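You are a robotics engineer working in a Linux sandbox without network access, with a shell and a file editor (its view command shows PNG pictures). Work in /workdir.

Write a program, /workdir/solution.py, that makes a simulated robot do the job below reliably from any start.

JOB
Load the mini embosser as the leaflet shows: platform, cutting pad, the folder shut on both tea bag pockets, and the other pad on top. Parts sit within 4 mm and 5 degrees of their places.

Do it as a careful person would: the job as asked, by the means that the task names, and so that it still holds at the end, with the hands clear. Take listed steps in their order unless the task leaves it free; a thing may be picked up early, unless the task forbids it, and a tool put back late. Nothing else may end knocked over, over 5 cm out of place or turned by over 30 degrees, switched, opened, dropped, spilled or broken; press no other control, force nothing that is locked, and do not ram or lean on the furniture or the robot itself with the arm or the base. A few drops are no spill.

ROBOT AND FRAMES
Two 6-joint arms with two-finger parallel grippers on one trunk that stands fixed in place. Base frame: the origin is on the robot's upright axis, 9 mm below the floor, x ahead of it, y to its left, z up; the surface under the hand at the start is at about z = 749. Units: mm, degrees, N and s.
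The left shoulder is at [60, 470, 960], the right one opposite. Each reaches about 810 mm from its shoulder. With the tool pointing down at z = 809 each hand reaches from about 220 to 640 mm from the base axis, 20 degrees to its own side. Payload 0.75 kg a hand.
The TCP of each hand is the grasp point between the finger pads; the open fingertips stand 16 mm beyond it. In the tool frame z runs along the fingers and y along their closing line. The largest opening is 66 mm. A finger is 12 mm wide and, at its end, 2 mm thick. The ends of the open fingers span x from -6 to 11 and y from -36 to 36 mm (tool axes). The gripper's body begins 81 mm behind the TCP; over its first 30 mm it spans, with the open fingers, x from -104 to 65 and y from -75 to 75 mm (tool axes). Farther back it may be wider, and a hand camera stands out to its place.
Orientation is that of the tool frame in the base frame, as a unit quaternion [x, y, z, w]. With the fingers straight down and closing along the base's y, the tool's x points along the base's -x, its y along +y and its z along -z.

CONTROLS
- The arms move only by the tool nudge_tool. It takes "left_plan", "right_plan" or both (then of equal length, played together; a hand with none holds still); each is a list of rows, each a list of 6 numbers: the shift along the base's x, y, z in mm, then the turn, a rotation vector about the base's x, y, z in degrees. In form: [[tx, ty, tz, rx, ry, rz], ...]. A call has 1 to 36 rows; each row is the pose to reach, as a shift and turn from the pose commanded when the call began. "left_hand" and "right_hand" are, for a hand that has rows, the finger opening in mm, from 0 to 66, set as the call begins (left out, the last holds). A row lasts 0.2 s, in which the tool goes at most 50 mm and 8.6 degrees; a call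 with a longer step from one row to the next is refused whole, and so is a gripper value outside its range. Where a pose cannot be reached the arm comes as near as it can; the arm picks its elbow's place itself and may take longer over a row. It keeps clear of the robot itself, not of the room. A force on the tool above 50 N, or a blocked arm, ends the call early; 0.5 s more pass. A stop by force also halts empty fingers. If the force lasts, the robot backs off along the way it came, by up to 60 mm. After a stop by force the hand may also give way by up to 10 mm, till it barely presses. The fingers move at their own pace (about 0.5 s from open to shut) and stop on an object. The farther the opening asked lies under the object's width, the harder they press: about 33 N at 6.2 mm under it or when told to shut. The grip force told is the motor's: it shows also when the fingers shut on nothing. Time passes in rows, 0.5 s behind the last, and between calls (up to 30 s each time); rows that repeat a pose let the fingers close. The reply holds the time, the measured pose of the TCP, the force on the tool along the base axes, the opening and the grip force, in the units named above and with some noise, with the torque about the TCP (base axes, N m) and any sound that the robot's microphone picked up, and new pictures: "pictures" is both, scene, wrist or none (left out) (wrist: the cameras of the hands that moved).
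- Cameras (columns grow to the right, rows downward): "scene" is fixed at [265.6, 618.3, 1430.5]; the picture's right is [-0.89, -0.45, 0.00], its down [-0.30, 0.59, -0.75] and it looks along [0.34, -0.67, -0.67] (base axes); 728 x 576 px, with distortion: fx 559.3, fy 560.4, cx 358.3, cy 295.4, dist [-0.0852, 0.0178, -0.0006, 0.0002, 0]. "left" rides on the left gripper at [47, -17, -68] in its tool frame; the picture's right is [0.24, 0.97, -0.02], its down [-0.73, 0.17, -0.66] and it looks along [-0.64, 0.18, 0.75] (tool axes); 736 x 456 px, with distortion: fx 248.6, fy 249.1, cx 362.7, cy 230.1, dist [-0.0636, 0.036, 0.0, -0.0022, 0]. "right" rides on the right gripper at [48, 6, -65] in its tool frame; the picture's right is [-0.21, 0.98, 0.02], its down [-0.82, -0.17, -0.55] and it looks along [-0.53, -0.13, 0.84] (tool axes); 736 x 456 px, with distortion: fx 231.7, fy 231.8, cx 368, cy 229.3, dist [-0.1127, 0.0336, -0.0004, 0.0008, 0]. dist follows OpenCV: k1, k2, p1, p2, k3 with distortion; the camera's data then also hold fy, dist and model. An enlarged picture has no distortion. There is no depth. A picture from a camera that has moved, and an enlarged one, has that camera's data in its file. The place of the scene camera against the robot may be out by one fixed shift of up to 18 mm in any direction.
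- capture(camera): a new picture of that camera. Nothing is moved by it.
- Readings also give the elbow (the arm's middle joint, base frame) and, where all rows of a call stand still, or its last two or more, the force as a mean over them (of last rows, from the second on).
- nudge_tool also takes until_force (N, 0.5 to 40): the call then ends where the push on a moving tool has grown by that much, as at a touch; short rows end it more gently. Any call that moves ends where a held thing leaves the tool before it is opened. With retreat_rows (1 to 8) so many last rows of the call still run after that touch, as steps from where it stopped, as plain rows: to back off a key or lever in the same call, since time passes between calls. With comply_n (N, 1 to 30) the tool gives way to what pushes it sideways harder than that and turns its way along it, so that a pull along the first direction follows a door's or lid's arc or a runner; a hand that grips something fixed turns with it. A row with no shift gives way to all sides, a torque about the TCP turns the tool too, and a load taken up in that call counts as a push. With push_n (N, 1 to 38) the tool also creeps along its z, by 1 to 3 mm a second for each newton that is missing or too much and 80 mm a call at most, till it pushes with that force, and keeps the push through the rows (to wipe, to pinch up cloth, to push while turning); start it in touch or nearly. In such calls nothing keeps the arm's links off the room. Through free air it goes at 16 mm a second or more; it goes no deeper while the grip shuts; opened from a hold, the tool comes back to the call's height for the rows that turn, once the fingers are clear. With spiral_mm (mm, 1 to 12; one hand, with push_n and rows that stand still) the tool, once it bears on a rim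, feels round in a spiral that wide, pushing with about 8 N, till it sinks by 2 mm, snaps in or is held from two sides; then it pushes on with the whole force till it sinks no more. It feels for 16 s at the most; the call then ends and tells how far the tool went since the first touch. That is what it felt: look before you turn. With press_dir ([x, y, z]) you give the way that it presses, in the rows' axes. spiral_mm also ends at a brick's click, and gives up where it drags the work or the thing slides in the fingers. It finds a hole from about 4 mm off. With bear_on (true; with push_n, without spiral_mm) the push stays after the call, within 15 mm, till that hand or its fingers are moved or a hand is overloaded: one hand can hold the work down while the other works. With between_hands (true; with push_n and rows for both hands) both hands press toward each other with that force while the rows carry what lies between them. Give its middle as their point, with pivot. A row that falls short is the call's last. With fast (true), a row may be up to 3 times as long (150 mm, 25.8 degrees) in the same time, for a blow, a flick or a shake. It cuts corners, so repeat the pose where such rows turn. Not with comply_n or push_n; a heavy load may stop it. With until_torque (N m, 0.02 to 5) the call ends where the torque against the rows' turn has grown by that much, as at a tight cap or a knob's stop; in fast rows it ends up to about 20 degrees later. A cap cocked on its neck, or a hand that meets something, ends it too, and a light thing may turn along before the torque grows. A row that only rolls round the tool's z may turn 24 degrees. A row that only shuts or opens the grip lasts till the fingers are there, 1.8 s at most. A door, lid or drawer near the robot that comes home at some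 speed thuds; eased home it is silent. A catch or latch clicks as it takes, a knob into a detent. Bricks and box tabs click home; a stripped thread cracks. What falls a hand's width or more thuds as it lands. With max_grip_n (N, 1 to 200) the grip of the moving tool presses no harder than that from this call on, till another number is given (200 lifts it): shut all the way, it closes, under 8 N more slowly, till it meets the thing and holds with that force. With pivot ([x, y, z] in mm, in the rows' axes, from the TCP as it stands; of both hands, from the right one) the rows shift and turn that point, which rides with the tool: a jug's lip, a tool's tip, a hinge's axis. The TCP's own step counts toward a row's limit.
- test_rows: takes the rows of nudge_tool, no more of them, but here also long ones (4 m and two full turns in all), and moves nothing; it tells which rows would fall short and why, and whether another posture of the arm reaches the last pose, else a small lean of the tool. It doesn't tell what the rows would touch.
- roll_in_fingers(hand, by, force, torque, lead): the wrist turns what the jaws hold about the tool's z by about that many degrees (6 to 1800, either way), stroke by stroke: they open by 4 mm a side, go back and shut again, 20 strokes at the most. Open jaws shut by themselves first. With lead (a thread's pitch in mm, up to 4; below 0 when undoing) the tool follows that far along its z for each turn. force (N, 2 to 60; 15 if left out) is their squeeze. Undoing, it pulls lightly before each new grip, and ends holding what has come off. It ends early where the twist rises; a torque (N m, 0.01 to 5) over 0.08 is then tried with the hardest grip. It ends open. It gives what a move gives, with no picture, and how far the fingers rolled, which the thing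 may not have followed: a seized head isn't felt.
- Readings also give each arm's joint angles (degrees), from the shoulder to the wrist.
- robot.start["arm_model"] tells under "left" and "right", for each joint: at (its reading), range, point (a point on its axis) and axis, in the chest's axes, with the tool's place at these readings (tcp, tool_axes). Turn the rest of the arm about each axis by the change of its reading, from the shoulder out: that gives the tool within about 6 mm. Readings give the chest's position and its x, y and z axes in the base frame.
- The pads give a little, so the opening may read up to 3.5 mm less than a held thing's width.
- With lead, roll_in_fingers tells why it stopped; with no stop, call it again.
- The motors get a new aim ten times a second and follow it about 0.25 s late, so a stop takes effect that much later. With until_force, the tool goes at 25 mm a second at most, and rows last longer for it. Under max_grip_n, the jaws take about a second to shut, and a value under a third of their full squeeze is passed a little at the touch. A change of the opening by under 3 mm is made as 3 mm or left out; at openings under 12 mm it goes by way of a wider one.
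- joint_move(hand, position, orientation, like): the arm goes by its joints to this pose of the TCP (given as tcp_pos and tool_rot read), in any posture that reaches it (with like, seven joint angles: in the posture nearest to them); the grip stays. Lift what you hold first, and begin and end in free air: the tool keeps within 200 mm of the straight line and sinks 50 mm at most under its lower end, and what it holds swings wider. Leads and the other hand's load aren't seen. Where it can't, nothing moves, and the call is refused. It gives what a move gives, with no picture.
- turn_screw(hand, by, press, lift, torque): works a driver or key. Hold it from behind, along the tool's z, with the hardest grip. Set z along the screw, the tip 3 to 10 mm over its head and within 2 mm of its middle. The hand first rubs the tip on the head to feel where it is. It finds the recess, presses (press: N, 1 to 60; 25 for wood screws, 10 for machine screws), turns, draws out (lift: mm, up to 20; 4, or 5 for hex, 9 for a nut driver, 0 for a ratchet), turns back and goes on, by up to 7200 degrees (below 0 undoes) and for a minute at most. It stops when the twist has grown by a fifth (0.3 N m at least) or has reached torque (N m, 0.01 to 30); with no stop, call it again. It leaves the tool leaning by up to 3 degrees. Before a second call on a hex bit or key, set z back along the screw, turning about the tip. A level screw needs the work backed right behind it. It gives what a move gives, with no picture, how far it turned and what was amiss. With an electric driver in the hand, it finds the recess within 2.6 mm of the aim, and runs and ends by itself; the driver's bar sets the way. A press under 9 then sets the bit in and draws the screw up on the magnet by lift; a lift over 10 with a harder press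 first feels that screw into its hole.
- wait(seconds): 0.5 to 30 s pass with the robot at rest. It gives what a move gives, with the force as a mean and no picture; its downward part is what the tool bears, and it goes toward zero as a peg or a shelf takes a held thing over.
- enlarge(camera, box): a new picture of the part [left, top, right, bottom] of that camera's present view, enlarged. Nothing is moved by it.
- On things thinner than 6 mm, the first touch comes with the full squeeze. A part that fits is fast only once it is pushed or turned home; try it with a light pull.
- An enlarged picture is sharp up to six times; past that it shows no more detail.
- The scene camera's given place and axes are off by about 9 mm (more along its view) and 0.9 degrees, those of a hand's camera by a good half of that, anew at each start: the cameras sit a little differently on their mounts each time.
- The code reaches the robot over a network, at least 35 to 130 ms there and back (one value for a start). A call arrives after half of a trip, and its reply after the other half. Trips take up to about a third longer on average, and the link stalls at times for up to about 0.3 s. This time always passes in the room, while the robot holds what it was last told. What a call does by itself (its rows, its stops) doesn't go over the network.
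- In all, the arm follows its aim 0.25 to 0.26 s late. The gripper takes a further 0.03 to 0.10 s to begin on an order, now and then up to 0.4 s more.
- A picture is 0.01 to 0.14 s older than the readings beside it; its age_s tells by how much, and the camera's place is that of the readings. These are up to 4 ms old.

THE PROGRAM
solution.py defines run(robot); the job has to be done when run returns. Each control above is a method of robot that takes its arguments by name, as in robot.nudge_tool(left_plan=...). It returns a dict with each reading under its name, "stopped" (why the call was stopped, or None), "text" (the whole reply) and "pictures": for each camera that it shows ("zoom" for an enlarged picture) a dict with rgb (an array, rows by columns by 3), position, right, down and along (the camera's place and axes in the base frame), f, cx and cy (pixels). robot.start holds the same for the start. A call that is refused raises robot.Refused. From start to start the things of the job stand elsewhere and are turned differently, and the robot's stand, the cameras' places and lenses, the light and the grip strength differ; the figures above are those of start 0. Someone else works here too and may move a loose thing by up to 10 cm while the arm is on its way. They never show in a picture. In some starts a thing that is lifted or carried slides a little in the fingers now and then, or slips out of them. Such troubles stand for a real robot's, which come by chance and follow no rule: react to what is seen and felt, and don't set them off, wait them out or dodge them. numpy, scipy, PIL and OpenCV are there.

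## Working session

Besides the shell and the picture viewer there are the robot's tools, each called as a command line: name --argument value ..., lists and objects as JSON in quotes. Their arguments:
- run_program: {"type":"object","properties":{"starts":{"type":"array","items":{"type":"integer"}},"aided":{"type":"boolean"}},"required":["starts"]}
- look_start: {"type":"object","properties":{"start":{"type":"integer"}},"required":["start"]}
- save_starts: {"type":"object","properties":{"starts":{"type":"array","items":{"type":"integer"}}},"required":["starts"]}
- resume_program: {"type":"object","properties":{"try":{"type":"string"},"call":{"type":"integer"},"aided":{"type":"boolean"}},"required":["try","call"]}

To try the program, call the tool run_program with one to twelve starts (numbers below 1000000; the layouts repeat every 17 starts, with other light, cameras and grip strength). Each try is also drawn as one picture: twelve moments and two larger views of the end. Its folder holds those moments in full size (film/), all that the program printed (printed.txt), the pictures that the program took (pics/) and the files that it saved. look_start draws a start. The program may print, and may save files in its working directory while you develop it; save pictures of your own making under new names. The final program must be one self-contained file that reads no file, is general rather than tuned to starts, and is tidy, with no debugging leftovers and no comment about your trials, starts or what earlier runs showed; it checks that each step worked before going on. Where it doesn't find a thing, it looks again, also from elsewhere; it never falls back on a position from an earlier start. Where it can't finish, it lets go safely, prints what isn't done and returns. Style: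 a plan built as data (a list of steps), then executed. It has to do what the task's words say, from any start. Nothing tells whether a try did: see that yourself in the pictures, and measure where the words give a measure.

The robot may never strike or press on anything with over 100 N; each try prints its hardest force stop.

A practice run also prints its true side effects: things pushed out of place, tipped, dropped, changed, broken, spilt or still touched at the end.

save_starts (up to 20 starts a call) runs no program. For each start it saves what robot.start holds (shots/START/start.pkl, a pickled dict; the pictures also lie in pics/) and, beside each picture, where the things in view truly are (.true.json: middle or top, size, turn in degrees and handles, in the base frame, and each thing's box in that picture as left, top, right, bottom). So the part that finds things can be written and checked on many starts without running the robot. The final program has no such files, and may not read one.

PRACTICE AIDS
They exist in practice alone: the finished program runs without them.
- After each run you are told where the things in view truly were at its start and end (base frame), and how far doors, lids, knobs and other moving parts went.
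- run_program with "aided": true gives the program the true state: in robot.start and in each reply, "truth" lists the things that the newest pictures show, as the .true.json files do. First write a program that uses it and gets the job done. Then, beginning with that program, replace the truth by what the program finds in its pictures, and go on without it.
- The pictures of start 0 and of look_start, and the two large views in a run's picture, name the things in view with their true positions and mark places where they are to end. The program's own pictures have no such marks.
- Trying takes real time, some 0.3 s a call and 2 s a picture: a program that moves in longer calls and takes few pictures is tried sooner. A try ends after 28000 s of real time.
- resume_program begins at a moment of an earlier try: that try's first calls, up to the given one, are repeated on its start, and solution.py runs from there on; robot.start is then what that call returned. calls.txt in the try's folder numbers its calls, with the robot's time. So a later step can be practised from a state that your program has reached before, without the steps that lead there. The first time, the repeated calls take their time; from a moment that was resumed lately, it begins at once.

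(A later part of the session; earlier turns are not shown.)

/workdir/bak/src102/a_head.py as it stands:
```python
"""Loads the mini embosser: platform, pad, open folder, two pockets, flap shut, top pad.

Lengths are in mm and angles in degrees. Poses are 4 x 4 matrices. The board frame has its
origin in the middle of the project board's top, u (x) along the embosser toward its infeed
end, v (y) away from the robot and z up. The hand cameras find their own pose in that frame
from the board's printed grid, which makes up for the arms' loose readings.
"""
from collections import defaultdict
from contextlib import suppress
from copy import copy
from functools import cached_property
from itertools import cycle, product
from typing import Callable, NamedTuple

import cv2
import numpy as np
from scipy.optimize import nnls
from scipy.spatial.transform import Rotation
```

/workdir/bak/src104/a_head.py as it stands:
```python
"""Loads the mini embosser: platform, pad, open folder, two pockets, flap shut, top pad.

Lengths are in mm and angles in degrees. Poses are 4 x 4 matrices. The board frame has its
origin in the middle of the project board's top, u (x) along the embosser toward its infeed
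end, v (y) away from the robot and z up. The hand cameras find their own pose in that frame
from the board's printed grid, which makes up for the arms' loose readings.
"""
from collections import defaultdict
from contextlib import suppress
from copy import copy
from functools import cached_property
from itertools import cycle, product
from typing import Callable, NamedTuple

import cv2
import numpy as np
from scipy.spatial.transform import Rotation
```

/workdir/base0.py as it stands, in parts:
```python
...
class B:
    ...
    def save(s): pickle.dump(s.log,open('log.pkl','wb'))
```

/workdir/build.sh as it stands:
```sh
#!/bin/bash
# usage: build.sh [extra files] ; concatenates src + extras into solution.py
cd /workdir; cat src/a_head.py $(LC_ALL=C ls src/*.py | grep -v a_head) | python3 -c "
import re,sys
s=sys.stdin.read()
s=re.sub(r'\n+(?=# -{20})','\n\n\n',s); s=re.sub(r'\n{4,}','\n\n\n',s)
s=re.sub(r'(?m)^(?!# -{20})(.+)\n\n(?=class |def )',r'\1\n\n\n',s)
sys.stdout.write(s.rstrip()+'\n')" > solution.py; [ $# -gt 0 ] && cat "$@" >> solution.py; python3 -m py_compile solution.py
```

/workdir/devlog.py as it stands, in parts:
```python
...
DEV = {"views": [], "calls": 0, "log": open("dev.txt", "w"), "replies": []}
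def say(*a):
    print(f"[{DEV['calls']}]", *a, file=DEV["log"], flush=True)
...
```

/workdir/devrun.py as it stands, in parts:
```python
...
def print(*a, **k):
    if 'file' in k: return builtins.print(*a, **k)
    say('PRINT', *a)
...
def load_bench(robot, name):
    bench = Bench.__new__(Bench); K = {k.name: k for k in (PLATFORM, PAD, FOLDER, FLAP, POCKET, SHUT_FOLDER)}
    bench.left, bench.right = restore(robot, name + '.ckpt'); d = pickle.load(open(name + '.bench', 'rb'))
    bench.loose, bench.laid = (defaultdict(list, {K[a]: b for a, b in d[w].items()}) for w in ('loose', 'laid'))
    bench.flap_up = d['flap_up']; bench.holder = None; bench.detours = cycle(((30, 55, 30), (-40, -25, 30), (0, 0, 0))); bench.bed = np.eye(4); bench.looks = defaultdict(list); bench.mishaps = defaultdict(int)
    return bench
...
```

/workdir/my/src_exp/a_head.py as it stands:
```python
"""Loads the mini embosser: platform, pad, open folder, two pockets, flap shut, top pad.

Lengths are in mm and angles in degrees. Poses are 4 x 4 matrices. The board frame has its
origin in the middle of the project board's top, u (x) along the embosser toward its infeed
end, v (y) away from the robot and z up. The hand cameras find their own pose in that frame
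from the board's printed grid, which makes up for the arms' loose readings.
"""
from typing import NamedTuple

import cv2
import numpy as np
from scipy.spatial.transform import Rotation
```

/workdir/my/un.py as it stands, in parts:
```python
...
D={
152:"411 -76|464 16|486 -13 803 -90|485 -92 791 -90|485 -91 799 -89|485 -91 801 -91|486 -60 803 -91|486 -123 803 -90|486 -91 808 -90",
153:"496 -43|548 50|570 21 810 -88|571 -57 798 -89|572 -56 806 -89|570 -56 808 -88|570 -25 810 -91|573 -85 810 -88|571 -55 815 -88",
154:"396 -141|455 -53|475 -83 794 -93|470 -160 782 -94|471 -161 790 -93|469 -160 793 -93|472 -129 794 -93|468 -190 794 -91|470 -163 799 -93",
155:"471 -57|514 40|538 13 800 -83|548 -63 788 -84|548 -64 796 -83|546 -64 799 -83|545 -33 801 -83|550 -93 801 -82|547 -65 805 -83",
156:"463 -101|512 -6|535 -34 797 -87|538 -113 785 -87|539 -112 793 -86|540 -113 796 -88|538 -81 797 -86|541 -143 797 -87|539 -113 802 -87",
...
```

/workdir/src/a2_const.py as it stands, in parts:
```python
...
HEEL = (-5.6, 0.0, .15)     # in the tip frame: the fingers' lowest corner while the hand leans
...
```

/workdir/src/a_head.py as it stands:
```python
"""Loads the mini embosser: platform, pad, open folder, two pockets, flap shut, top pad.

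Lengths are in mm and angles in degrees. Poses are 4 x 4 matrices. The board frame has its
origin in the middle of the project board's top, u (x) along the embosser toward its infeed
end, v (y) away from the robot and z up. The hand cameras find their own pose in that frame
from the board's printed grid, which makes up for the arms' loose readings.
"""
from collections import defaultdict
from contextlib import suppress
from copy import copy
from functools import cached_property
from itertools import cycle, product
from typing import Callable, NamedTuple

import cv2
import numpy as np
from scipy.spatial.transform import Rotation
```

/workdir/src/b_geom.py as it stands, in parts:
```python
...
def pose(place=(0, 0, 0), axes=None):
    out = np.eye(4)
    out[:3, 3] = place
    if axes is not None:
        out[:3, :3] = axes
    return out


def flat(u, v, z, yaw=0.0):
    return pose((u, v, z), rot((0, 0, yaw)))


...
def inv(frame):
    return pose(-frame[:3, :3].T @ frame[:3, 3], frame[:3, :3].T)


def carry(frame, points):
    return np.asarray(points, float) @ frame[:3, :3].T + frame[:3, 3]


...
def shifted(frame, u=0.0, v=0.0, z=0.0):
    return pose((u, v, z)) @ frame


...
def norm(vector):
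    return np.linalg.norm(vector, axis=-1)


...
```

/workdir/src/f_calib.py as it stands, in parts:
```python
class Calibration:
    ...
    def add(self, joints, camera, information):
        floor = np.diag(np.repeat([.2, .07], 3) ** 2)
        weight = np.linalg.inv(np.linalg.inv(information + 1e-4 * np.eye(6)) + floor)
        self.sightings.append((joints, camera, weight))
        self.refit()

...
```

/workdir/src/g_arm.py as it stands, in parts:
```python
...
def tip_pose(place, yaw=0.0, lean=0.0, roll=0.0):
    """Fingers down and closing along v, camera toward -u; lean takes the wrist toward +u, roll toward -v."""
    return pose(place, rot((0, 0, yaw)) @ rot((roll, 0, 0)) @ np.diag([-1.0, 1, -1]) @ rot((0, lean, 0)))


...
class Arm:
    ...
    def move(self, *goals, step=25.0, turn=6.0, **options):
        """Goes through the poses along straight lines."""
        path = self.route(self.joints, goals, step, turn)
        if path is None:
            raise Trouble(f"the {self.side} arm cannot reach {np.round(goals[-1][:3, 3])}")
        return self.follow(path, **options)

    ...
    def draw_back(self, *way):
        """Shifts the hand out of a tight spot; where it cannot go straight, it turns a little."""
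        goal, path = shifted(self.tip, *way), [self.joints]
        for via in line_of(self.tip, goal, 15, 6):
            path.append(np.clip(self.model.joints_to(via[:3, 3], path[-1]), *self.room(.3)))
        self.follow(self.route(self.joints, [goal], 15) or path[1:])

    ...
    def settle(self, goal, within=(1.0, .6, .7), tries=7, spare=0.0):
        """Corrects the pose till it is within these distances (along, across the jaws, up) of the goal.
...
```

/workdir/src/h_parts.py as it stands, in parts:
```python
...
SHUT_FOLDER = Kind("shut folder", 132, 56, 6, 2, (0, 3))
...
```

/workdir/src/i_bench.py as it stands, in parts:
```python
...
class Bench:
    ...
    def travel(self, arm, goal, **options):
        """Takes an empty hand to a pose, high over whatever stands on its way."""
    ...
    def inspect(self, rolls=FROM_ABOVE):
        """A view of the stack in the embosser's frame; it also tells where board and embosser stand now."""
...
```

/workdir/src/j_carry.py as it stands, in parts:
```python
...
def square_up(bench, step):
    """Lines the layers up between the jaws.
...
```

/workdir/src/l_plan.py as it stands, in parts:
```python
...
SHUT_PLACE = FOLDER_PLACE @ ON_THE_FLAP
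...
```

```bash
cd /workdir && cat >> my/un2.py <<'E'
D.update({
174:"463 -97|515 -4|537 -33 803 -89|539 -111 791 -89|539 -111 799 -89|538 -110 802 -89|538 -78 803 -87|537 -141 803 -88|537 -111 808 -89",
175:"368 -97|425 -7|445 -37 792 -92|442 -114 780 -92|442 -114 788 -91|441 -111 790 -93|440 -150 792 -90|446 -86 792 -87|442 -115 797 -91",
176:"437 -174|501 -88|518 -120 800 -96|510 -197 788 -96|510 -196 796 -96|510 -197 799 -97|506 -229 800 -94|512 -166 800 -97|510 -197 805 -96",
177:"485 -88|543 2|563 -28 800 -92|559 -107 788 -92|559 -106 805 -92|560 -106 799 -92|558 -135 801 -92|562 -73 801 -91|559 -108 796 -93",
178:"495 -82|546 11|568 -17 805 -88|571 -95 792 -88|571 -95 801 -88|569 -95 803 -87|573 -126 805 -87|570 -62 805 -89|570 -95 809 -88",
179:"425 -119|488 -33|506 -64 803 -96|499 -141 790 -96|498 -142 799 -96|500 -142 801 -96|496 -174 803 -95|502 -110 803 -99|498 -141 807 -95",
214:"505 -13|551 83|574 56 800 -85|582 -23 788 -85|583 -23 796 -85|581 -22 799 -85|578 10 801 -86|584 -54 801 -88|578 -22 805 -85",
181:"460 -131|519 -42|538 -73 794 -93|535 -151 782 -93|535 -152 790 -93|532 -149 793 -94|531 -182 795 -92|534 -120 795 -94|534 -152 799 -94",
})
E
python3 my/un.py 22; cp solution.py bak/final106.py; cp -r src bak/src106; ls runs/106_start175/pics | tail -32 | tr '\n' ' '
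```

```text
174 pla(0.5 0.6 0) pad(0.5 0.6 0) fol(-0.5 -0.3 0) in(-1.1 0.2 2) out(-0.9 -1.9 1) top(0.5 -1.4 0) z [-12, -4, -1, 0, 0, 5] worst 2.1 mm 2 deg
175 pla(-0.4 -0.3 0) pad(-0.4 -0.3 1) fol(-3.4 -1.4 -1) in(2.8 2.7 5) out(4.2 -1.1 2) top(0.6 -0.3 1) z [-12, -4, -2, 0, 0, 5] worst 4.3 mm 5 deg
176 pla(-0.1 0.1 0) pad(-1.1 -0.0 0) fol(-0.1 0.1 -1) in(0.3 -1.2 -1) out(0.8 -0.5 2) top(-0.1 0.1 0) z [-12, -4, -1, 0, 0, 5] worst 1.2 mm 2 deg
177 pla(1.6 -1.2 0) pad(2.6 -1.2 -1) fol(0.6 -0.3 0) in(-1.1 0.6 1) out(-1.8 -1.3 0) top(0.6 -1.3 0) z [-12, -4, -1, 1, 1, 5] worst 2.9 mm 1 deg
178 pla(0.6 0.3 0) pad(0.6 0.3 0) fol(0.5 -1.7 1) in(-1.1 0.4 -1) out(0.2 1.2 1) top(0.5 -0.7 0) z [-13, -4, -2, 0, 0, 4] worst 1.8 mm 1 deg
179 pla(-0.2 1.1 0) pad(0.9 0.2 0) fol(0.7 2.2 0) in(0.1 0.8 -3) out(1.5 1.6 1) top(-0.1 0.1 1) z [-13, -4, -2, 0, 0, 4] worst 2.3 mm 3 deg
214 pla(1.9 1.1 0) pad(2.0 2.1 0) fol(0.8 0.2 0) in(0.1 -0.0 -1) out(1.6 0.4 -3) top(0.6 -2.8 0) z [-12, -4, -1, 1, 1, 5] worst 2.9 mm 3 deg
181 pla(0.6 1.1 0) pad(1.5 1.1 0) fol(-1.3 -2.0 -1) in(1.0 -1.5 -1) out(0.3 -1.3 1) top(1.6 0.1 -1) z [-12, -4, -1, 1, 1, 5] worst 2.4 mm 1 deg
249_right.json 249_right.png 255_right.json 255_right.png 256_right.json 256_right.png 264_right.json 264_right.png 270_right.json 270_right.png 271_right.json 271_right.png 279_right.json 279_right.png 286_right.json 286_right.png 287_right.json 287_right.png 288_right.json 288_right.png 291_right.json 291_right.png 293_right.json 293_right.png 297_right.json 297_right.png 298_right.json 298_right.png 301_right.json 301_right.png 307_right.json 307_right.png 
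```

```bash
cd /workdir && python3 - <<'E'
import glob,json,numpy as np
from PIL import Image,ImageDraw
d='runs/106_start175/pics/'
fs=sorted(glob.glob(d+'*_right.json')); P={f:np.array(json.load(open(f))['position']) for f in fs}
last=P[fs[-1]]; sel=[f for f in fs if np.linalg.norm(P[f]-last)<14]
print([f[len(d):len(d)+3] for f in sel])
sel=sel[-15:]
M=Image.new('RGB',(1500,1200))
for i,f in enumerate(sel):
    im=Image.open(f[:-4]+'png').convert('RGB'); w,h=im.size
    im=im.crop((w//2-75,90,w//2+105,330)).resize((300,400),Image.LANCZOS); ImageDraw.Draw(im).text((5,5),f[len(d):len(d)+3],fill='yellow'); M.paste(im,(i%5*300,i//5*400))
M.save('my/a.png')
E
```

```text
['032', '056', '057', '079', '124', '146', '147', '168', '169', '193', '194', '205', '207', '216', '231', '240', '248', '255', '270', '286', '287', '307']
```

View /workdir/my/a.png

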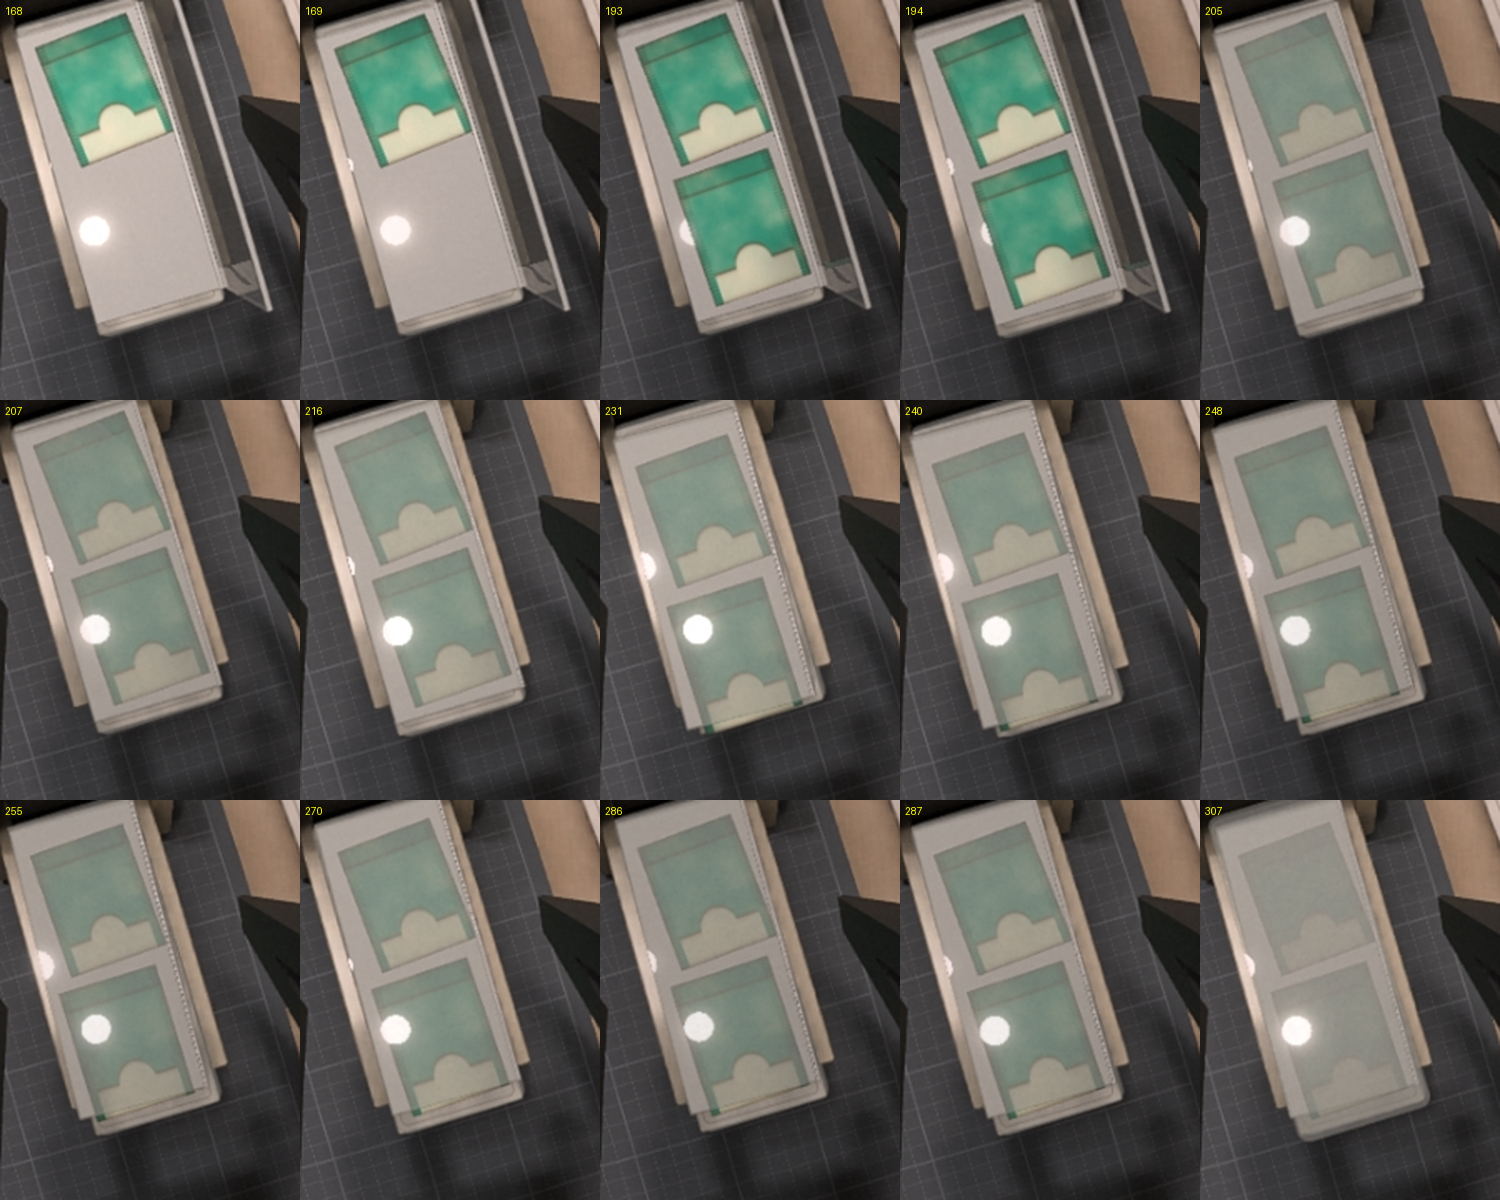

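```bash
cd /workdir && ls runs/106_start175/pics | grep "^2[123].*png" | tr '\n' ' '; echo; sed -n 170,200p runs/106_start175/calls.txt | tr '\n' '|'; cat runs/106_start175/pics/216_right.json | head -c 700; echo; cat t_kick.py; python3 - <<'E'
import glob
from PIL import Image,ImageDraw
d='runs/106_start175/pics/'
sel=[f for f in sorted(glob.glob(d+'2*_right.png')) if 216<int(f[len(d):len(d)+3])<234]
M=Image.new('RGB',(1500,560))
for i,f in enumerate(sel[:3]):
    im=Image.open(f).convert('RGB'); w,h=im.size
    im=im.crop((w//2-170,40,w//2+170,420)).resize((500,560),Image.LANCZOS); ImageDraw.Draw(im).text((5,5),f[len(d):len(d)+3],fill='yellow'); M.paste(im,(i*500,0))
M.save('my/a.png')
E
```

```text
216_right.png 217_right.png 225_right.png 231_right.png 232_right.png 
170 422.6 s nudge_tool|171 425.9 s nudge_tool|172 429.0 s nudge_tool|173 431.1 s nudge_tool|174 435.5 s nudge_tool|175 436.5 s nudge_tool|176 437.7 s nudge_tool|177 438.8 s nudge_tool|178 440.8 s nudge_tool|179 442.6 s nudge_tool|180 444.4 s nudge_tool|181 448.0 s nudge_tool|182 449.9 s nudge_tool|183 451.9 s nudge_tool|184 452.9 s nudge_tool|185 454.4 s nudge_tool|186 456.2 s nudge_tool|187 458.1 s nudge_tool|188 460.5 s nudge_tool|189 462.4 s nudge_tool|190 464.0 s nudge_tool|191 465.5 s nudge_tool|192 467.3 s nudge_tool|193 469.1 s nudge_tool|194 471.1 s nudge_tool|195 474.9 s nudge_tool|196 475.9 s nudge_tool|197 477.8 s nudge_tool|198 480.4 s nudge_tool|199 482.3 s nudge_tool|200 483.9 s nudge_tool|{"position": [447.0, -157.5, 956.7], "right": [0.9302, -0.3653, -0.0373], "down": [-0.367, -0.9279, -0.0647], "along": [-0.0109, 0.0739, -0.9972], "f": 245.8, "cx": 376.1, "cy": 219.7, "fy": 246.4, "dist": [-0.0842, 0.0189, 0.0003, 0.0004, 0], "model": "radial", "age_s": 0.05}
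from dev import *
import re
# all true jumps of folder / pockets (>=5 mm in one call) after step6, and the number of pushes
n=0
for p in sorted(glob.glob('runs/0[89]*/dev.txt')+glob.glob('runs/1*/dev.txt')):
    if p[5:8]<sys.argv[1]: continue
    txt=open(p).read();m=re.search(r'\[(\d+)\] checkpoint step6',txt)
    if not m: continue
    V,d=load_views(p.replace('dev.txt','views.pkl'))
    if not d['start'].get('truth'): continue
    k=len(re.findall('pushed',txt[m.end():]));n+=k;last=None;out=[]
    for c,_,r in d['replies']:
        P=[t['centre'] for t in r.get('truth') or [] if 'pocket' in t['name']]
        if c>=int(m[1]) and len(P)==2:
            x=np.mean(P,0)
            if last is not None and norm(x-last)>4.5: out.append((c,round(norm(x-last))))
            last=x
    print(p[5:-8],k,out,end=' | ')
print(n)
```

View /workdir/my/a.png

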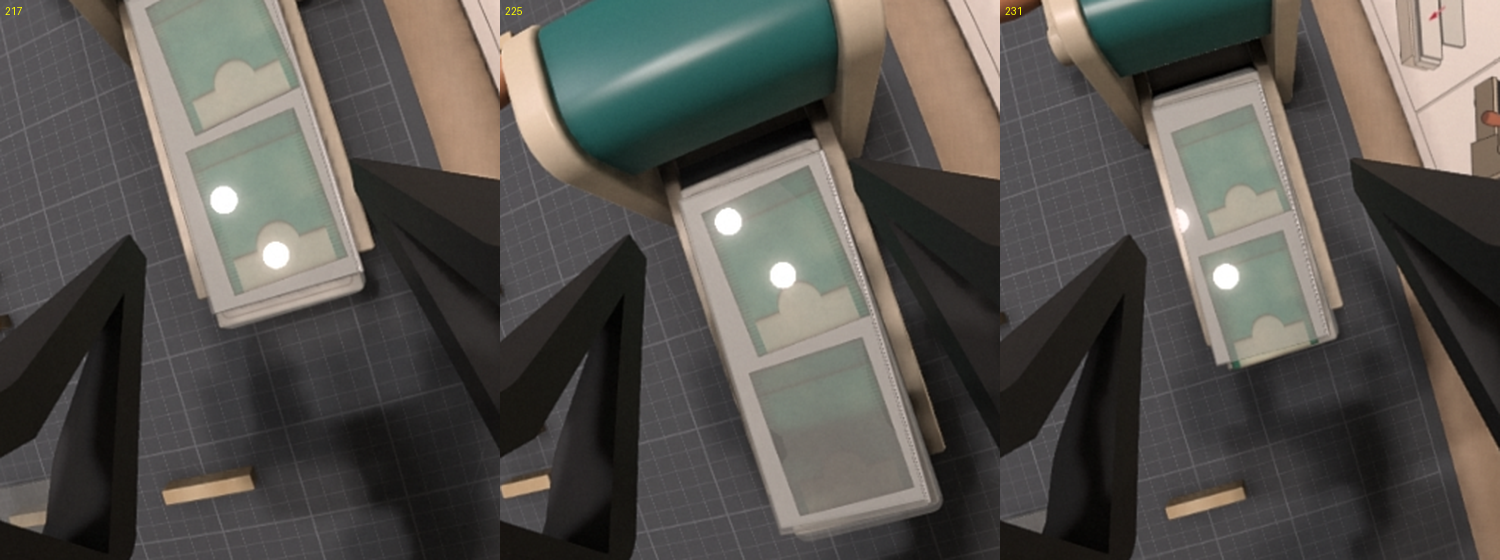

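```bash
cd /workdir && cat > my/probe.py <<'E'
import numpy as np
def run(robot):
    s = robot.start
    print({k: s[k] for k in ('t', 'right_tcp_pos', 'right_force', 'right_opening', 'right_joint angles')}, [l for l in s.get('text', '').splitlines() if 'hear' in l])
    robot.capture(camera="right"); robot.capture(camera="scene")
E
cp my/probe.py solution.py; grep "pushed\|checkpoint step7\|misfit" runs/096_start130/dev.txt | tail -22 | head -12 | tr '\n' '|'
```

```text
[237] checkpoint step7|[237] misfit [0.  2.7 0.3] 1.12 0.61|[243] pushed 44 -2.5|[251] pushed -44 -2.0|[253] misfit [ 23.2 -12.2   2.3] 7.53 1.37|[259] pushed in -19.6|[261] misfit [ 11.3 -12.4   3.8] 6.25 1.81|[267] pushed in -9.3|[269] misfit [ 11.7 -13.9   0.4] 6.92 2.85|[275] pushed in -9.9|[277] misfit [  9.6 -13.4  -0.2] 7.35 3.85|[289] pushed in -8.2|
```

resume_program --try "106_start175" --call 191 --aided true

```text
start 175: the program ran to its end; ended at 466 s after 2 calls; force stops 0; side effects: the hand isn't clear of mini folder; picture: runs/107_start175/film.png
truly, at the start (base frame, mm): mini platform middle [443.0, -326.0, 750.0], turned -95.0 degrees; mini cutting pad middle [364.0, -317.0, 754.0], turned -93.0 degrees; mini embossing folder middle [259.0, 142.0, 756.0], turned -92.0 degrees; small tea bag pocket middle [260.0, -18.0, 753.0], turned -87.0 degrees; small tea bag pocket middle [257.0, -133.0, 753.0], turned -95.0 degrees; mini cutting pad middle [261.0, -314.0, 754.0], turned -91.0 degrees; mini crank middle [425.0, -7.0, 809.0], turned to -0.0 degrees (shut 0.0, open 360.0); mini embosser middle [445.0, -37.0, 792.0], turned -92.0 degrees; mini roller middle [445.0, -14.0, 762.0], turned to -0.0 degrees (shut 0.0, open 360.0); mini folder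 flap middle [316.0, 140.0, 756.0], turned to 180.0 degrees (shut 0.0, open 180.0); grey project board middle [368.0, -97.0, 743.0], turned -92.0 degrees; leaflet middle [664.0, -143.0, 863.0], turned -90.0 degrees
truly, at the end (base frame, mm): mini platform middle [442.0, -114.0, 780.0], turned -92.0 degrees; mini cutting pad middle [442.0, -114.0, 788.0], turned -91.0 degrees; mini embossing folder middle [439.0, -116.0, 790.0], turned -93.0 degrees; small tea bag pocket middle [436.0, -157.0, 792.0], turned -91.0 degrees; small tea bag pocket middle [443.0, -92.0, 792.0], turned -88.0 degrees; mini cutting pad middle [261.0, -314.0, 754.0], turned -91.0 degrees; mini folder flap middle [439.0, -116.0, 794.0], turned to -0.0 degrees (shut 0.0, open 180.0); mini embosser middle [445.0, -37.0, 792.0], turned -92.0 degrees; mini crank middle [425.0, -7.0, 809.0], turned to -0.1 degrees (shut 0.0, open 360.0); mini roller middle [445.0, -14.0, 762.0], turned to -0.1 degrees (shut 0.0, open 360.0); grey project board middle [368.0, -97.0, 743.0], turned -92.0 degrees; leaflet middle [664.0, -143.0, 863.0], turned -90.0 degrees
truly, parts that move: mini crank turns from 0 (shut) to 360 (open) degrees: -0 at the start, -0.1 to -0 on the way, -0.1 at the end; mini roller turns from 0 (shut) to 360 (open) degrees: -0 at the start, -0.1 to -0 on the way, -0.1 at the end; mini folder flap turns from 0 (shut) to 180 (open) degrees: 180 at the start, -0 to 180 on the way, -0 at the end
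{'t': 465.5, 'right_tcp_pos': [450.8, -81.6, 814.5], 'right_force': [-8.8, -5.0, 3.5], 'right_opening': 65.8, 'right_joint angles': [32.5, 39.5, 0.0, 91.2, 62.7, 41.4, 86.7]} []
```

resume_program --try "106_start175" --call 192 --aided true

```text
start 175: the program ran to its end; ended at 467 s after 2 calls; force stops 0; side effects: none; picture: runs/108_start175/film.png
truly, at the start (base frame, mm): mini platform middle [443.0, -326.0, 750.0], turned -95.0 degrees; mini cutting pad middle [364.0, -317.0, 754.0], turned -93.0 degrees; mini embossing folder middle [259.0, 142.0, 756.0], turned -92.0 degrees; small tea bag pocket middle [260.0, -18.0, 753.0], turned -87.0 degrees; small tea bag pocket middle [257.0, -133.0, 753.0], turned -95.0 degrees; mini cutting pad middle [261.0, -314.0, 754.0], turned -91.0 degrees; mini crank middle [425.0, -7.0, 809.0], turned to -0.0 degrees (shut 0.0, open 360.0); mini embosser middle [445.0, -37.0, 792.0], turned -92.0 degrees; mini roller middle [445.0, -14.0, 762.0], turned to -0.0 degrees (shut 0.0, open 360.0); mini folder flap middle [316.0, 140.0, 756.0], turned to 180.0 degrees (shut 0.0, open 180.0); grey project board middle [368.0, -97.0, 743.0], turned -92.0 degrees; leaflet middle [664.0, -143.0, 863.0], turned -90.0 degrees
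truly, at the end (base frame, mm): mini platform middle [442.0, -114.0, 780.0], turned -92.0 degrees; mini cutting pad middle [442.0, -114.0, 788.0], turned -91.0 degrees; mini embossing folder middle [439.0, -116.0, 790.0], turned -93.0 degrees; small tea bag pocket middle [436.0, -157.0, 792.0], turned -91.0 degrees; small tea bag pocket middle [443.0, -92.0, 792.0], turned -88.0 degrees; mini cutting pad middle [261.0, -314.0, 754.0], turned -91.0 degrees; mini folder flap middle [439.0, -116.0, 794.0], turned to -0.0 degrees (shut 0.0, open 180.0); mini embosser middle [445.0, -37.0, 792.0], turned -92.0 degrees; mini crank middle [425.0, -7.0, 809.0], turned to -0.1 degrees (shut 0.0, open 360.0); mini roller middle [445.0, -14.0, 762.0], turned to -0.1 degrees (shut 0.0, open 360.0); grey project board middle [368.0, -97.0, 743.0], turned -92.0 degrees; leaflet middle [664.0, -143.0, 863.0], turned -90.0 degrees
truly, parts that move: mini crank turns from 0 (shut) to 360 (open) degrees: -0 at the start, -0.1 to -0 on the way, -0.1 at the end; mini roller turns from 0 (shut) to 360 (open) degrees: -0 at the start, -0.1 to -0 on the way, -0.1 at the end; mini folder flap turns from 0 (shut) to 180 (open) degrees: 180 at the start, -0 to 180 on the way, -0 at the end
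{'t': 467.3, 'right_tcp_pos': [450.1, -88.8, 838.8], 'right_force': [11.5, 8.5, -7.4], 'right_opening': 65.8, 'right_joint angles': [31.7, 36.0, 0.0, 92.2, 60.4, 43.3, 89.2]} []
```

resume_program --try "106_start175" --call 188 --aided true

```text
start 175: the program ran to its end; ended at 461 s after 2 calls; force stops 0; side effects: none; picture: runs/109_start175/film.png
truly, at the start (base frame, mm): mini platform middle [443.0, -326.0, 750.0], turned -95.0 degrees; mini cutting pad middle [364.0, -317.0, 754.0], turned -93.0 degrees; mini embossing folder middle [259.0, 142.0, 756.0], turned -92.0 degrees; small tea bag pocket middle [260.0, -18.0, 753.0], turned -87.0 degrees; small tea bag pocket middle [257.0, -133.0, 753.0], turned -95.0 degrees; mini cutting pad middle [261.0, -314.0, 754.0], turned -91.0 degrees; mini crank middle [425.0, -7.0, 809.0], turned to -0.0 degrees (shut 0.0, open 360.0); mini embosser middle [445.0, -37.0, 792.0], turned -92.0 degrees; mini roller middle [445.0, -14.0, 762.0], turned to -0.0 degrees (shut 0.0, open 360.0); mini folder flap middle [316.0, 140.0, 756.0], turned to 180.0 degrees (shut 0.0, open 180.0); grey project board middle [368.0, -97.0, 743.0], turned -92.0 degrees; leaflet middle [664.0, -143.0, 863.0], turned -90.0 degrees
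truly, at the end (base frame, mm): mini platform middle [442.0, -114.0, 780.0], turned -92.0 degrees; mini cutting pad middle [442.0, -115.0, 788.0], turned -91.0 degrees; mini embossing folder middle [440.0, -114.0, 790.0], turned -94.0 degrees; small tea bag pocket middle [440.0, -146.0, 792.0], turned -91.0 degrees; small tea bag pocket middle [445.0, -82.0, 792.0], turned -89.0 degrees; mini cutting pad middle [261.0, -314.0, 754.0], turned -91.0 degrees; mini folder flap middle [440.0, -114.0, 794.0], turned to -0.0 degrees (shut 0.0, open 180.0); mini embosser middle [445.0, -37.0, 792.0], turned -92.0 degrees; mini crank middle [425.0, -7.0, 809.0], turned to -0.1 degrees (shut 0.0, open 360.0); mini roller middle [445.0, -14.0, 762.0], turned to -0.1 degrees (shut 0.0, open 360.0); grey project board middle [368.0, -97.0, 743.0], turned -92.0 degrees; leaflet middle [664.0, -143.0, 863.0], turned -90.0 degrees
truly, parts that move: mini crank turns from 0 (shut) to 360 (open) degrees: -0 at the start, -0.1 to -0 on the way, -0.1 at the end; mini roller turns from 0 (shut) to 360 (open) degrees: -0 at the start, -0.1 to -0 on the way, -0.1 at the end; mini folder flap turns from 0 (shut) to 180 (open) degrees: 180 at the start, -0 to 180 on the way, -0 at the end
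{'t': 460.5, 'right_tcp_pos': [447.2, -81.6, 835.4], 'right_force': [-10.5, -7.8, 4.0], 'right_opening': 65.8, 'right_joint angles': [33.5, 35.4, 0.0, 93.8, 61.6, 38.9, 86.5]} []
```

resume_program --try "106_start175" --call 189 --aided true

```text
start 175: the program ran to its end; ended at 463 s after 2 calls; force stops 0; side effects: the hand isn't clear of mini folder; picture: runs/110_start175/film.png
truly, at the start (base frame, mm): mini platform middle [443.0, -326.0, 750.0], turned -95.0 degrees; mini cutting pad middle [364.0, -317.0, 754.0], turned -93.0 degrees; mini embossing folder middle [259.0, 142.0, 756.0], turned -92.0 degrees; small tea bag pocket middle [260.0, -18.0, 753.0], turned -87.0 degrees; small tea bag pocket middle [257.0, -133.0, 753.0], turned -95.0 degrees; mini cutting pad middle [261.0, -314.0, 754.0], turned -91.0 degrees; mini crank middle [425.0, -7.0, 809.0], turned to -0.0 degrees (shut 0.0, open 360.0); mini embosser middle [445.0, -37.0, 792.0], turned -92.0 degrees; mini roller middle [445.0, -14.0, 762.0], turned to -0.0 degrees (shut 0.0, open 360.0); mini folder flap middle [316.0, 140.0, 756.0], turned to 180.0 degrees (shut 0.0, open 180.0); grey project board middle [368.0, -97.0, 743.0], turned -92.0 degrees; leaflet middle [664.0, -143.0, 863.0], turned -90.0 degrees
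truly, at the end (base frame, mm): mini platform middle [442.0, -114.0, 780.0], turned -92.0 degrees; mini cutting pad middle [442.0, -115.0, 788.0], turned -91.0 degrees; mini embossing folder middle [440.0, -114.0, 790.0], turned -94.0 degrees; small tea bag pocket middle [440.0, -146.0, 792.0], turned -91.0 degrees; small tea bag pocket middle [445.0, -82.0, 792.0], turned -89.0 degrees; mini cutting pad middle [261.0, -314.0, 754.0], turned -91.0 degrees; mini folder flap middle [440.0, -114.0, 794.0], turned to -0.0 degrees (shut 0.0, open 180.0); mini embosser middle [445.0, -37.0, 792.0], turned -92.0 degrees; mini crank middle [425.0, -7.0, 809.0], turned to -0.1 degrees (shut 0.0, open 360.0); mini roller middle [445.0, -14.0, 762.0], turned to -0.1 degrees (shut 0.0, open 360.0); grey project board middle [368.0, -97.0, 743.0], turned -92.0 degrees; leaflet middle [664.0, -143.0, 863.0], turned -90.0 degrees
truly, parts that move: mini crank turns from 0 (shut) to 360 (open) degrees: -0 at the start, -0.1 to -0 on the way, -0.1 at the end; mini roller turns from 0 (shut) to 360 (open) degrees: -0 at the start, -0.1 to -0 on the way, -0.1 at the end; mini folder flap turns from 0 (shut) to 180 (open) degrees: 180 at the start, -0 to 180 on the way, -0 at the end
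{'t': 462.4, 'right_tcp_pos': [449.7, -81.5, 814.1], 'right_force': [-12.5, -6.7, 3.6], 'right_opening': 65.8, 'right_joint angles': [32.7, 39.4, 0.0, 91.4, 62.5, 41.2, 86.9]} []
```

resume_program --try "106_start175" --call 190 --aided true

```text
start 175: the program ran to its end; ended at 464 s after 2 calls; force stops 0; side effects: mini folder is still touched; picture: runs/111_start175/film.png
truly, at the start (base frame, mm): mini platform middle [443.0, -326.0, 750.0], turned -95.0 degrees; mini cutting pad middle [364.0, -317.0, 754.0], turned -93.0 degrees; mini embossing folder middle [259.0, 142.0, 756.0], turned -92.0 degrees; small tea bag pocket middle [260.0, -18.0, 753.0], turned -87.0 degrees; small tea bag pocket middle [257.0, -133.0, 753.0], turned -95.0 degrees; mini cutting pad middle [261.0, -314.0, 754.0], turned -91.0 degrees; mini crank middle [425.0, -7.0, 809.0], turned to -0.0 degrees (shut 0.0, open 360.0); mini embosser middle [445.0, -37.0, 792.0], turned -92.0 degrees; mini roller middle [445.0, -14.0, 762.0], turned to -0.0 degrees (shut 0.0, open 360.0); mini folder flap middle [316.0, 140.0, 756.0], turned to 180.0 degrees (shut 0.0, open 180.0); grey project board middle [368.0, -97.0, 743.0], turned -92.0 degrees; leaflet middle [664.0, -143.0, 863.0], turned -90.0 degrees
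truly, at the end (base frame, mm): mini platform middle [442.0, -114.0, 780.0], turned -92.0 degrees; mini cutting pad middle [442.0, -115.0, 788.0], turned -91.0 degrees; mini embossing folder middle [439.0, -114.0, 790.0], turned -93.0 degrees; small tea bag pocket middle [440.0, -146.0, 792.0], turned -91.0 degrees; small tea bag pocket middle [444.0, -82.0, 792.0], turned -88.0 degrees; mini cutting pad middle [261.0, -314.0, 754.0], turned -91.0 degrees; mini folder flap middle [439.0, -114.0, 794.0], turned to -0.0 degrees (shut 0.0, open 180.0); mini embosser middle [445.0, -37.0, 792.0], turned -92.0 degrees; mini crank middle [425.0, -7.0, 809.0], turned to -0.1 degrees (shut 0.0, open 360.0); mini roller middle [445.0, -14.0, 762.0], turned to -0.1 degrees (shut 0.0, open 360.0); grey project board middle [368.0, -97.0, 743.0], turned -92.0 degrees; leaflet middle [664.0, -143.0, 863.0], turned -90.0 degrees
truly, parts that move: mini crank turns from 0 (shut) to 360 (open) degrees: -0 at the start, -0.1 to -0 on the way, -0.1 at the end; mini roller turns from 0 (shut) to 360 (open) degrees: -0 at the start, -0.1 to -0 on the way, -0.1 at the end; mini folder flap turns from 0 (shut) to 180 (open) degrees: 180 at the start, -0 to 180 on the way, -0 at the end
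{'t': 464.0, 'right_tcp_pos': [444.2, -81.9, 812.3], 'right_force': [13.1, 7.5, -7.2], 'right_opening': 65.8, 'right_joint angles': [32.8, 39.3, 0.0, 91.9, 62.6, 41.8, 87.0]} []
```

```bash
cd /workdir && cat > my/k.py <<'E'
RESUME='/workdir/runs/102_start141/step7'
def tstate():
    st = DEV['start']['truth']; r = DEV['replies'][-1][2].get('truth') or []
    b = [t for t in r + st if 'board' in t['name']][0]; B = inv(flat(*b['centre'], b['yaw']))
    P = sorted((carry(B, t['centre'])[:2].tolist() for t in r if 'pocket' in t['name']))
    F = [carry(B, t['centre'])[:2].tolist() for t in r if 'embossing folder' in t['name']]
    return np.array(F + P).ravel() if len(F + P) == 3 else None
def resumed(robot):
    bench = load_bench(robot, RESUME); arm = bench.right; kind = SHUT_FOLDER; log = []
    for rnd in range(24):
        deep = (2.5, 4, 5.3, 6.5)[rnd % 4]
        try:
            square_up(bench, None); bench.inspect()
            lying = bench.bed @ SHUT_PLACE
            def at(v, z, along, roll=-6): return lying @ tip_pose((along, 28 + v, z), 0, 42, roll) @ inv(shifted(pose(HEEL), v=33))
            for along in (44, -44):
                bench.travel(arm, at(3, 20, along, -2), grip=66)
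                arm.move(at(3, -3.4, along), step=8); arm.settle(at(3, -3.4, along), (2, 1, .8))
                last = tstate()
                for i in range(2 if along > 0 else 10):
                    for name, goal, step in (('push', at(-1.5 - .15 * i, -deep, along), 1.5), ('back', at(3, -min(deep, 3.4), along), 3)):
                        arm.move(goal, step=step); now = tstate()
                        heel = carry(inv(lying) @ arm.tip, np.add(HEEL, (0, 33, 0)))
                        if name == 'push': low = heel; log.append((deep, -heel[2]))
                        if now is not None and last is not None and np.abs(now - last)[::2].max() > 2.1:
                            say('KICK', rnd, along, i, name, 'heel', low.round(1), (now - last).round())
                        last = now
                arm.draw_back(8, 0, 25)
            say('round', rnd, deep, np.round(np.array(log[-10:])[:, 1], 1)[[0, 4, 9]], None if last is None else last.round())
        except Trouble as t:
            say('round trouble', t); arm.draw_back(8, 0, 25)
E
./build.sh devlog.py devrun.py my/k.py; grep "checkpoint step7" runs/102_start141/dev.txt; tail -1 runs/102_start141/calls.txt; tail -2 runs/102_start141/dev.txt | cut -c1-80
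```

```text
[158] checkpoint step7
195 483.9 s nudge_tool
[194] checkpoint step8
[195] cpu 54.419189974
```

resume_program --try "102_start141" --call 158 --aided true

```text
start 141: the program ran to its end; ended at 2263 s after 1016 calls; force stops 0; side effects: none; picture: runs/112_start141/film.png
truly, at the start (base frame, mm): mini platform middle [443.0, -326.0, 750.0], turned -95.0 degrees; mini cutting pad middle [364.0, -317.0, 754.0], turned -93.0 degrees; mini embossing folder middle [259.0, 142.0, 756.0], turned -92.0 degrees; small tea bag pocket middle [260.0, -19.0, 753.0], turned -87.0 degrees; small tea bag pocket middle [256.0, -133.0, 753.0], turned -95.0 degrees; mini cutting pad middle [261.0, -314.0, 754.0], turned -91.0 degrees; mini crank middle [425.0, -7.0, 809.0], turned to -0.0 degrees (shut 0.0, open 360.0); mini folder flap middle [316.0, 140.0, 756.0], turned to 180.0 degrees (shut 0.0, open 180.0); mini embosser middle [445.0, -37.0, 792.0], turned -92.0 degrees; mini roller middle [445.0, -14.0, 762.0], turned to -0.0 degrees (shut 0.0, open 360.0); grey project board middle [368.0, -97.0, 743.0], turned -92.0 degrees; leaflet middle [664.0, -144.0, 863.0], turned -90.0 degrees
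truly, at the end (base frame, mm): mini platform middle [442.0, -114.0, 780.0], turned -92.0 degrees; mini cutting pad middle [364.0, -317.0, 754.0], turned -93.0 degrees; mini embossing folder middle [438.0, -121.0, 790.0], turned -90.0 degrees; small tea bag pocket middle [429.0, -152.0, 792.0], turned -97.0 degrees; small tea bag pocket middle [430.0, -86.0, 792.0], turned -81.0 degrees; mini cutting pad middle [440.0, -116.0, 788.0], turned -89.0 degrees; mini folder flap middle [438.0, -121.0, 794.0], turned to -0.0 degrees (shut 0.0, open 180.0); mini embosser middle [445.0, -37.0, 792.0], turned -92.0 degrees; mini crank middle [425.0, -7.0, 809.0], turned to -1.2 degrees (shut 0.0, open 360.0); mini roller middle [446.0, -14.0, 762.0], turned to -1.2 degrees (shut 0.0, open 360.0); grey project board middle [368.0, -97.0, 743.0], turned -92.0 degrees; leaflet middle [664.0, -144.0, 863.0], turned -90.0 degrees
truly, parts that move: mini crank turns from 0 (shut) to 360 (open) degrees: -0 at the start, -1.2 to -0 on the way, -1.2 at the end; mini folder flap turns from 0 (shut) to 180 (open) degrees: 180 at the start, -0 to 180 on the way, -0 at the end; mini roller turns from 0 (shut) to 360 (open) degrees: -0 at the start, -1.2 to -0 on the way, -1.2 at the end
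```

```bash
cd /workdir && cut -c1-140 runs/112_start141/dev.txt | head -50
```

```text
[41] round 0 2.5 [3.5 3.4 2.6] [ 16.  72. -15.  72.  46.  72.]
[84] round 1 4 [5.4 4.2 3.6] [ 15.  72. -16.  73.  46.  72.]
[125] round 2 5.3 [5.6 5.8 5.5] [ 16.  72. -15.  73.  46.  72.]
[168] round 3 6.5 [6.4 6.4 8.2] [ 16.  70. -14.  67.  46.  69.]
[212] round 4 2.5 [3.7 3.  3.7] [ 15.  72. -15.  68.  45.  69.]
[252] round 5 4 [4.3 4.5 4.2] [ 16.  72. -15.  69.  46.  69.]
[292] round 6 5.3 [6.3 5.7 5.7] [ 16.  71. -15.  67.  46.  66.]
[337] round 7 6.5 [6.5 6.4 7. ] [ 16.  70. -15.  64.  46.  66.]
[379] round 8 2.5 [4.1 2.6 2.4] [ 16.  72. -16.  65.  45.  65.]
[420] round 9 4 [5.1 4.1 4.1] [ 16.  72. -17.  68.  47.  68.]
[464] round 10 5.3 [5.6 5.  5.3] [ 16.  72. -16.  67.  47.  68.]
[508] round 11 6.5 [5.7 5.6 6.3] [ 16.  71. -16.  65.  47.  65.]
[549] round 12 2.5 [4.  3.  3.2] [ 17.  72. -16.  65.  48.  66.]
[590] round 13 4 [5.5 4.6 3.8] [ 17.  71. -15.  61.  48.  64.]
[635] round 14 5.3 [6.2 6.4 6.1] [ 18.  72. -16.  64.  49.  65.]
[675] round 15 6.5 [6.4 7.2 6.6] [ 19.  70. -15.  63.  50.  64.]
[717] round 16 2.5 [3.5 3.2 3.2] [ 19.  72. -15.  65.  50.  65.]
[762] round 17 4 [5.4 3.9 3.2] [ 19.  72. -16.  64.  50.  64.]
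[804] round 18 5.3 [5.8 5.2 4.8] [ 19.  72. -15.  65.  51.  65.]
[846] round 19 6.5 [6.5 6.1 7.7] [ 20.  70. -14.  62.  52.  63.]
[891] round 20 2.5 [4.3 3.7 2.5] [ 19.  73. -14.  64.  53.  66.]
[934] round 21 4 [5.5 4.1 5.1] [ 20.  72. -14.  63.  52.  64.]
[975] round 22 5.3 [4.5 6.1 5. ] [ 21.  72. -13.  63.  53.  64.]
[1016] round 23 6.5 [6.6 6.3 6.7] [ 22.  71. -13.  62.  53.  63.]
[1016] cpu 25.970171062
```

```bash
cd /workdir && ./build.sh && cmp solution.py bak/final106.py && echo SAME && wc solution.py && python3 -m py_compile solution.py && grep -nE "open\(|truth|pickle|imwrite|np\.save|np\.load|TODO|debug|start [0-9]|import " solution.py | head -30
```

```text
SAME
  2298  15139 114622 solution.py
8:from collections import defaultdict
9:from contextlib import suppress
10:from copy import copy
11:from functools import cached_property
12:from itertools import cycle, product
13:from typing import Callable, NamedTuple
15:import cv2
16:import numpy as np
17:from scipy.spatial.transform import Rotation
```

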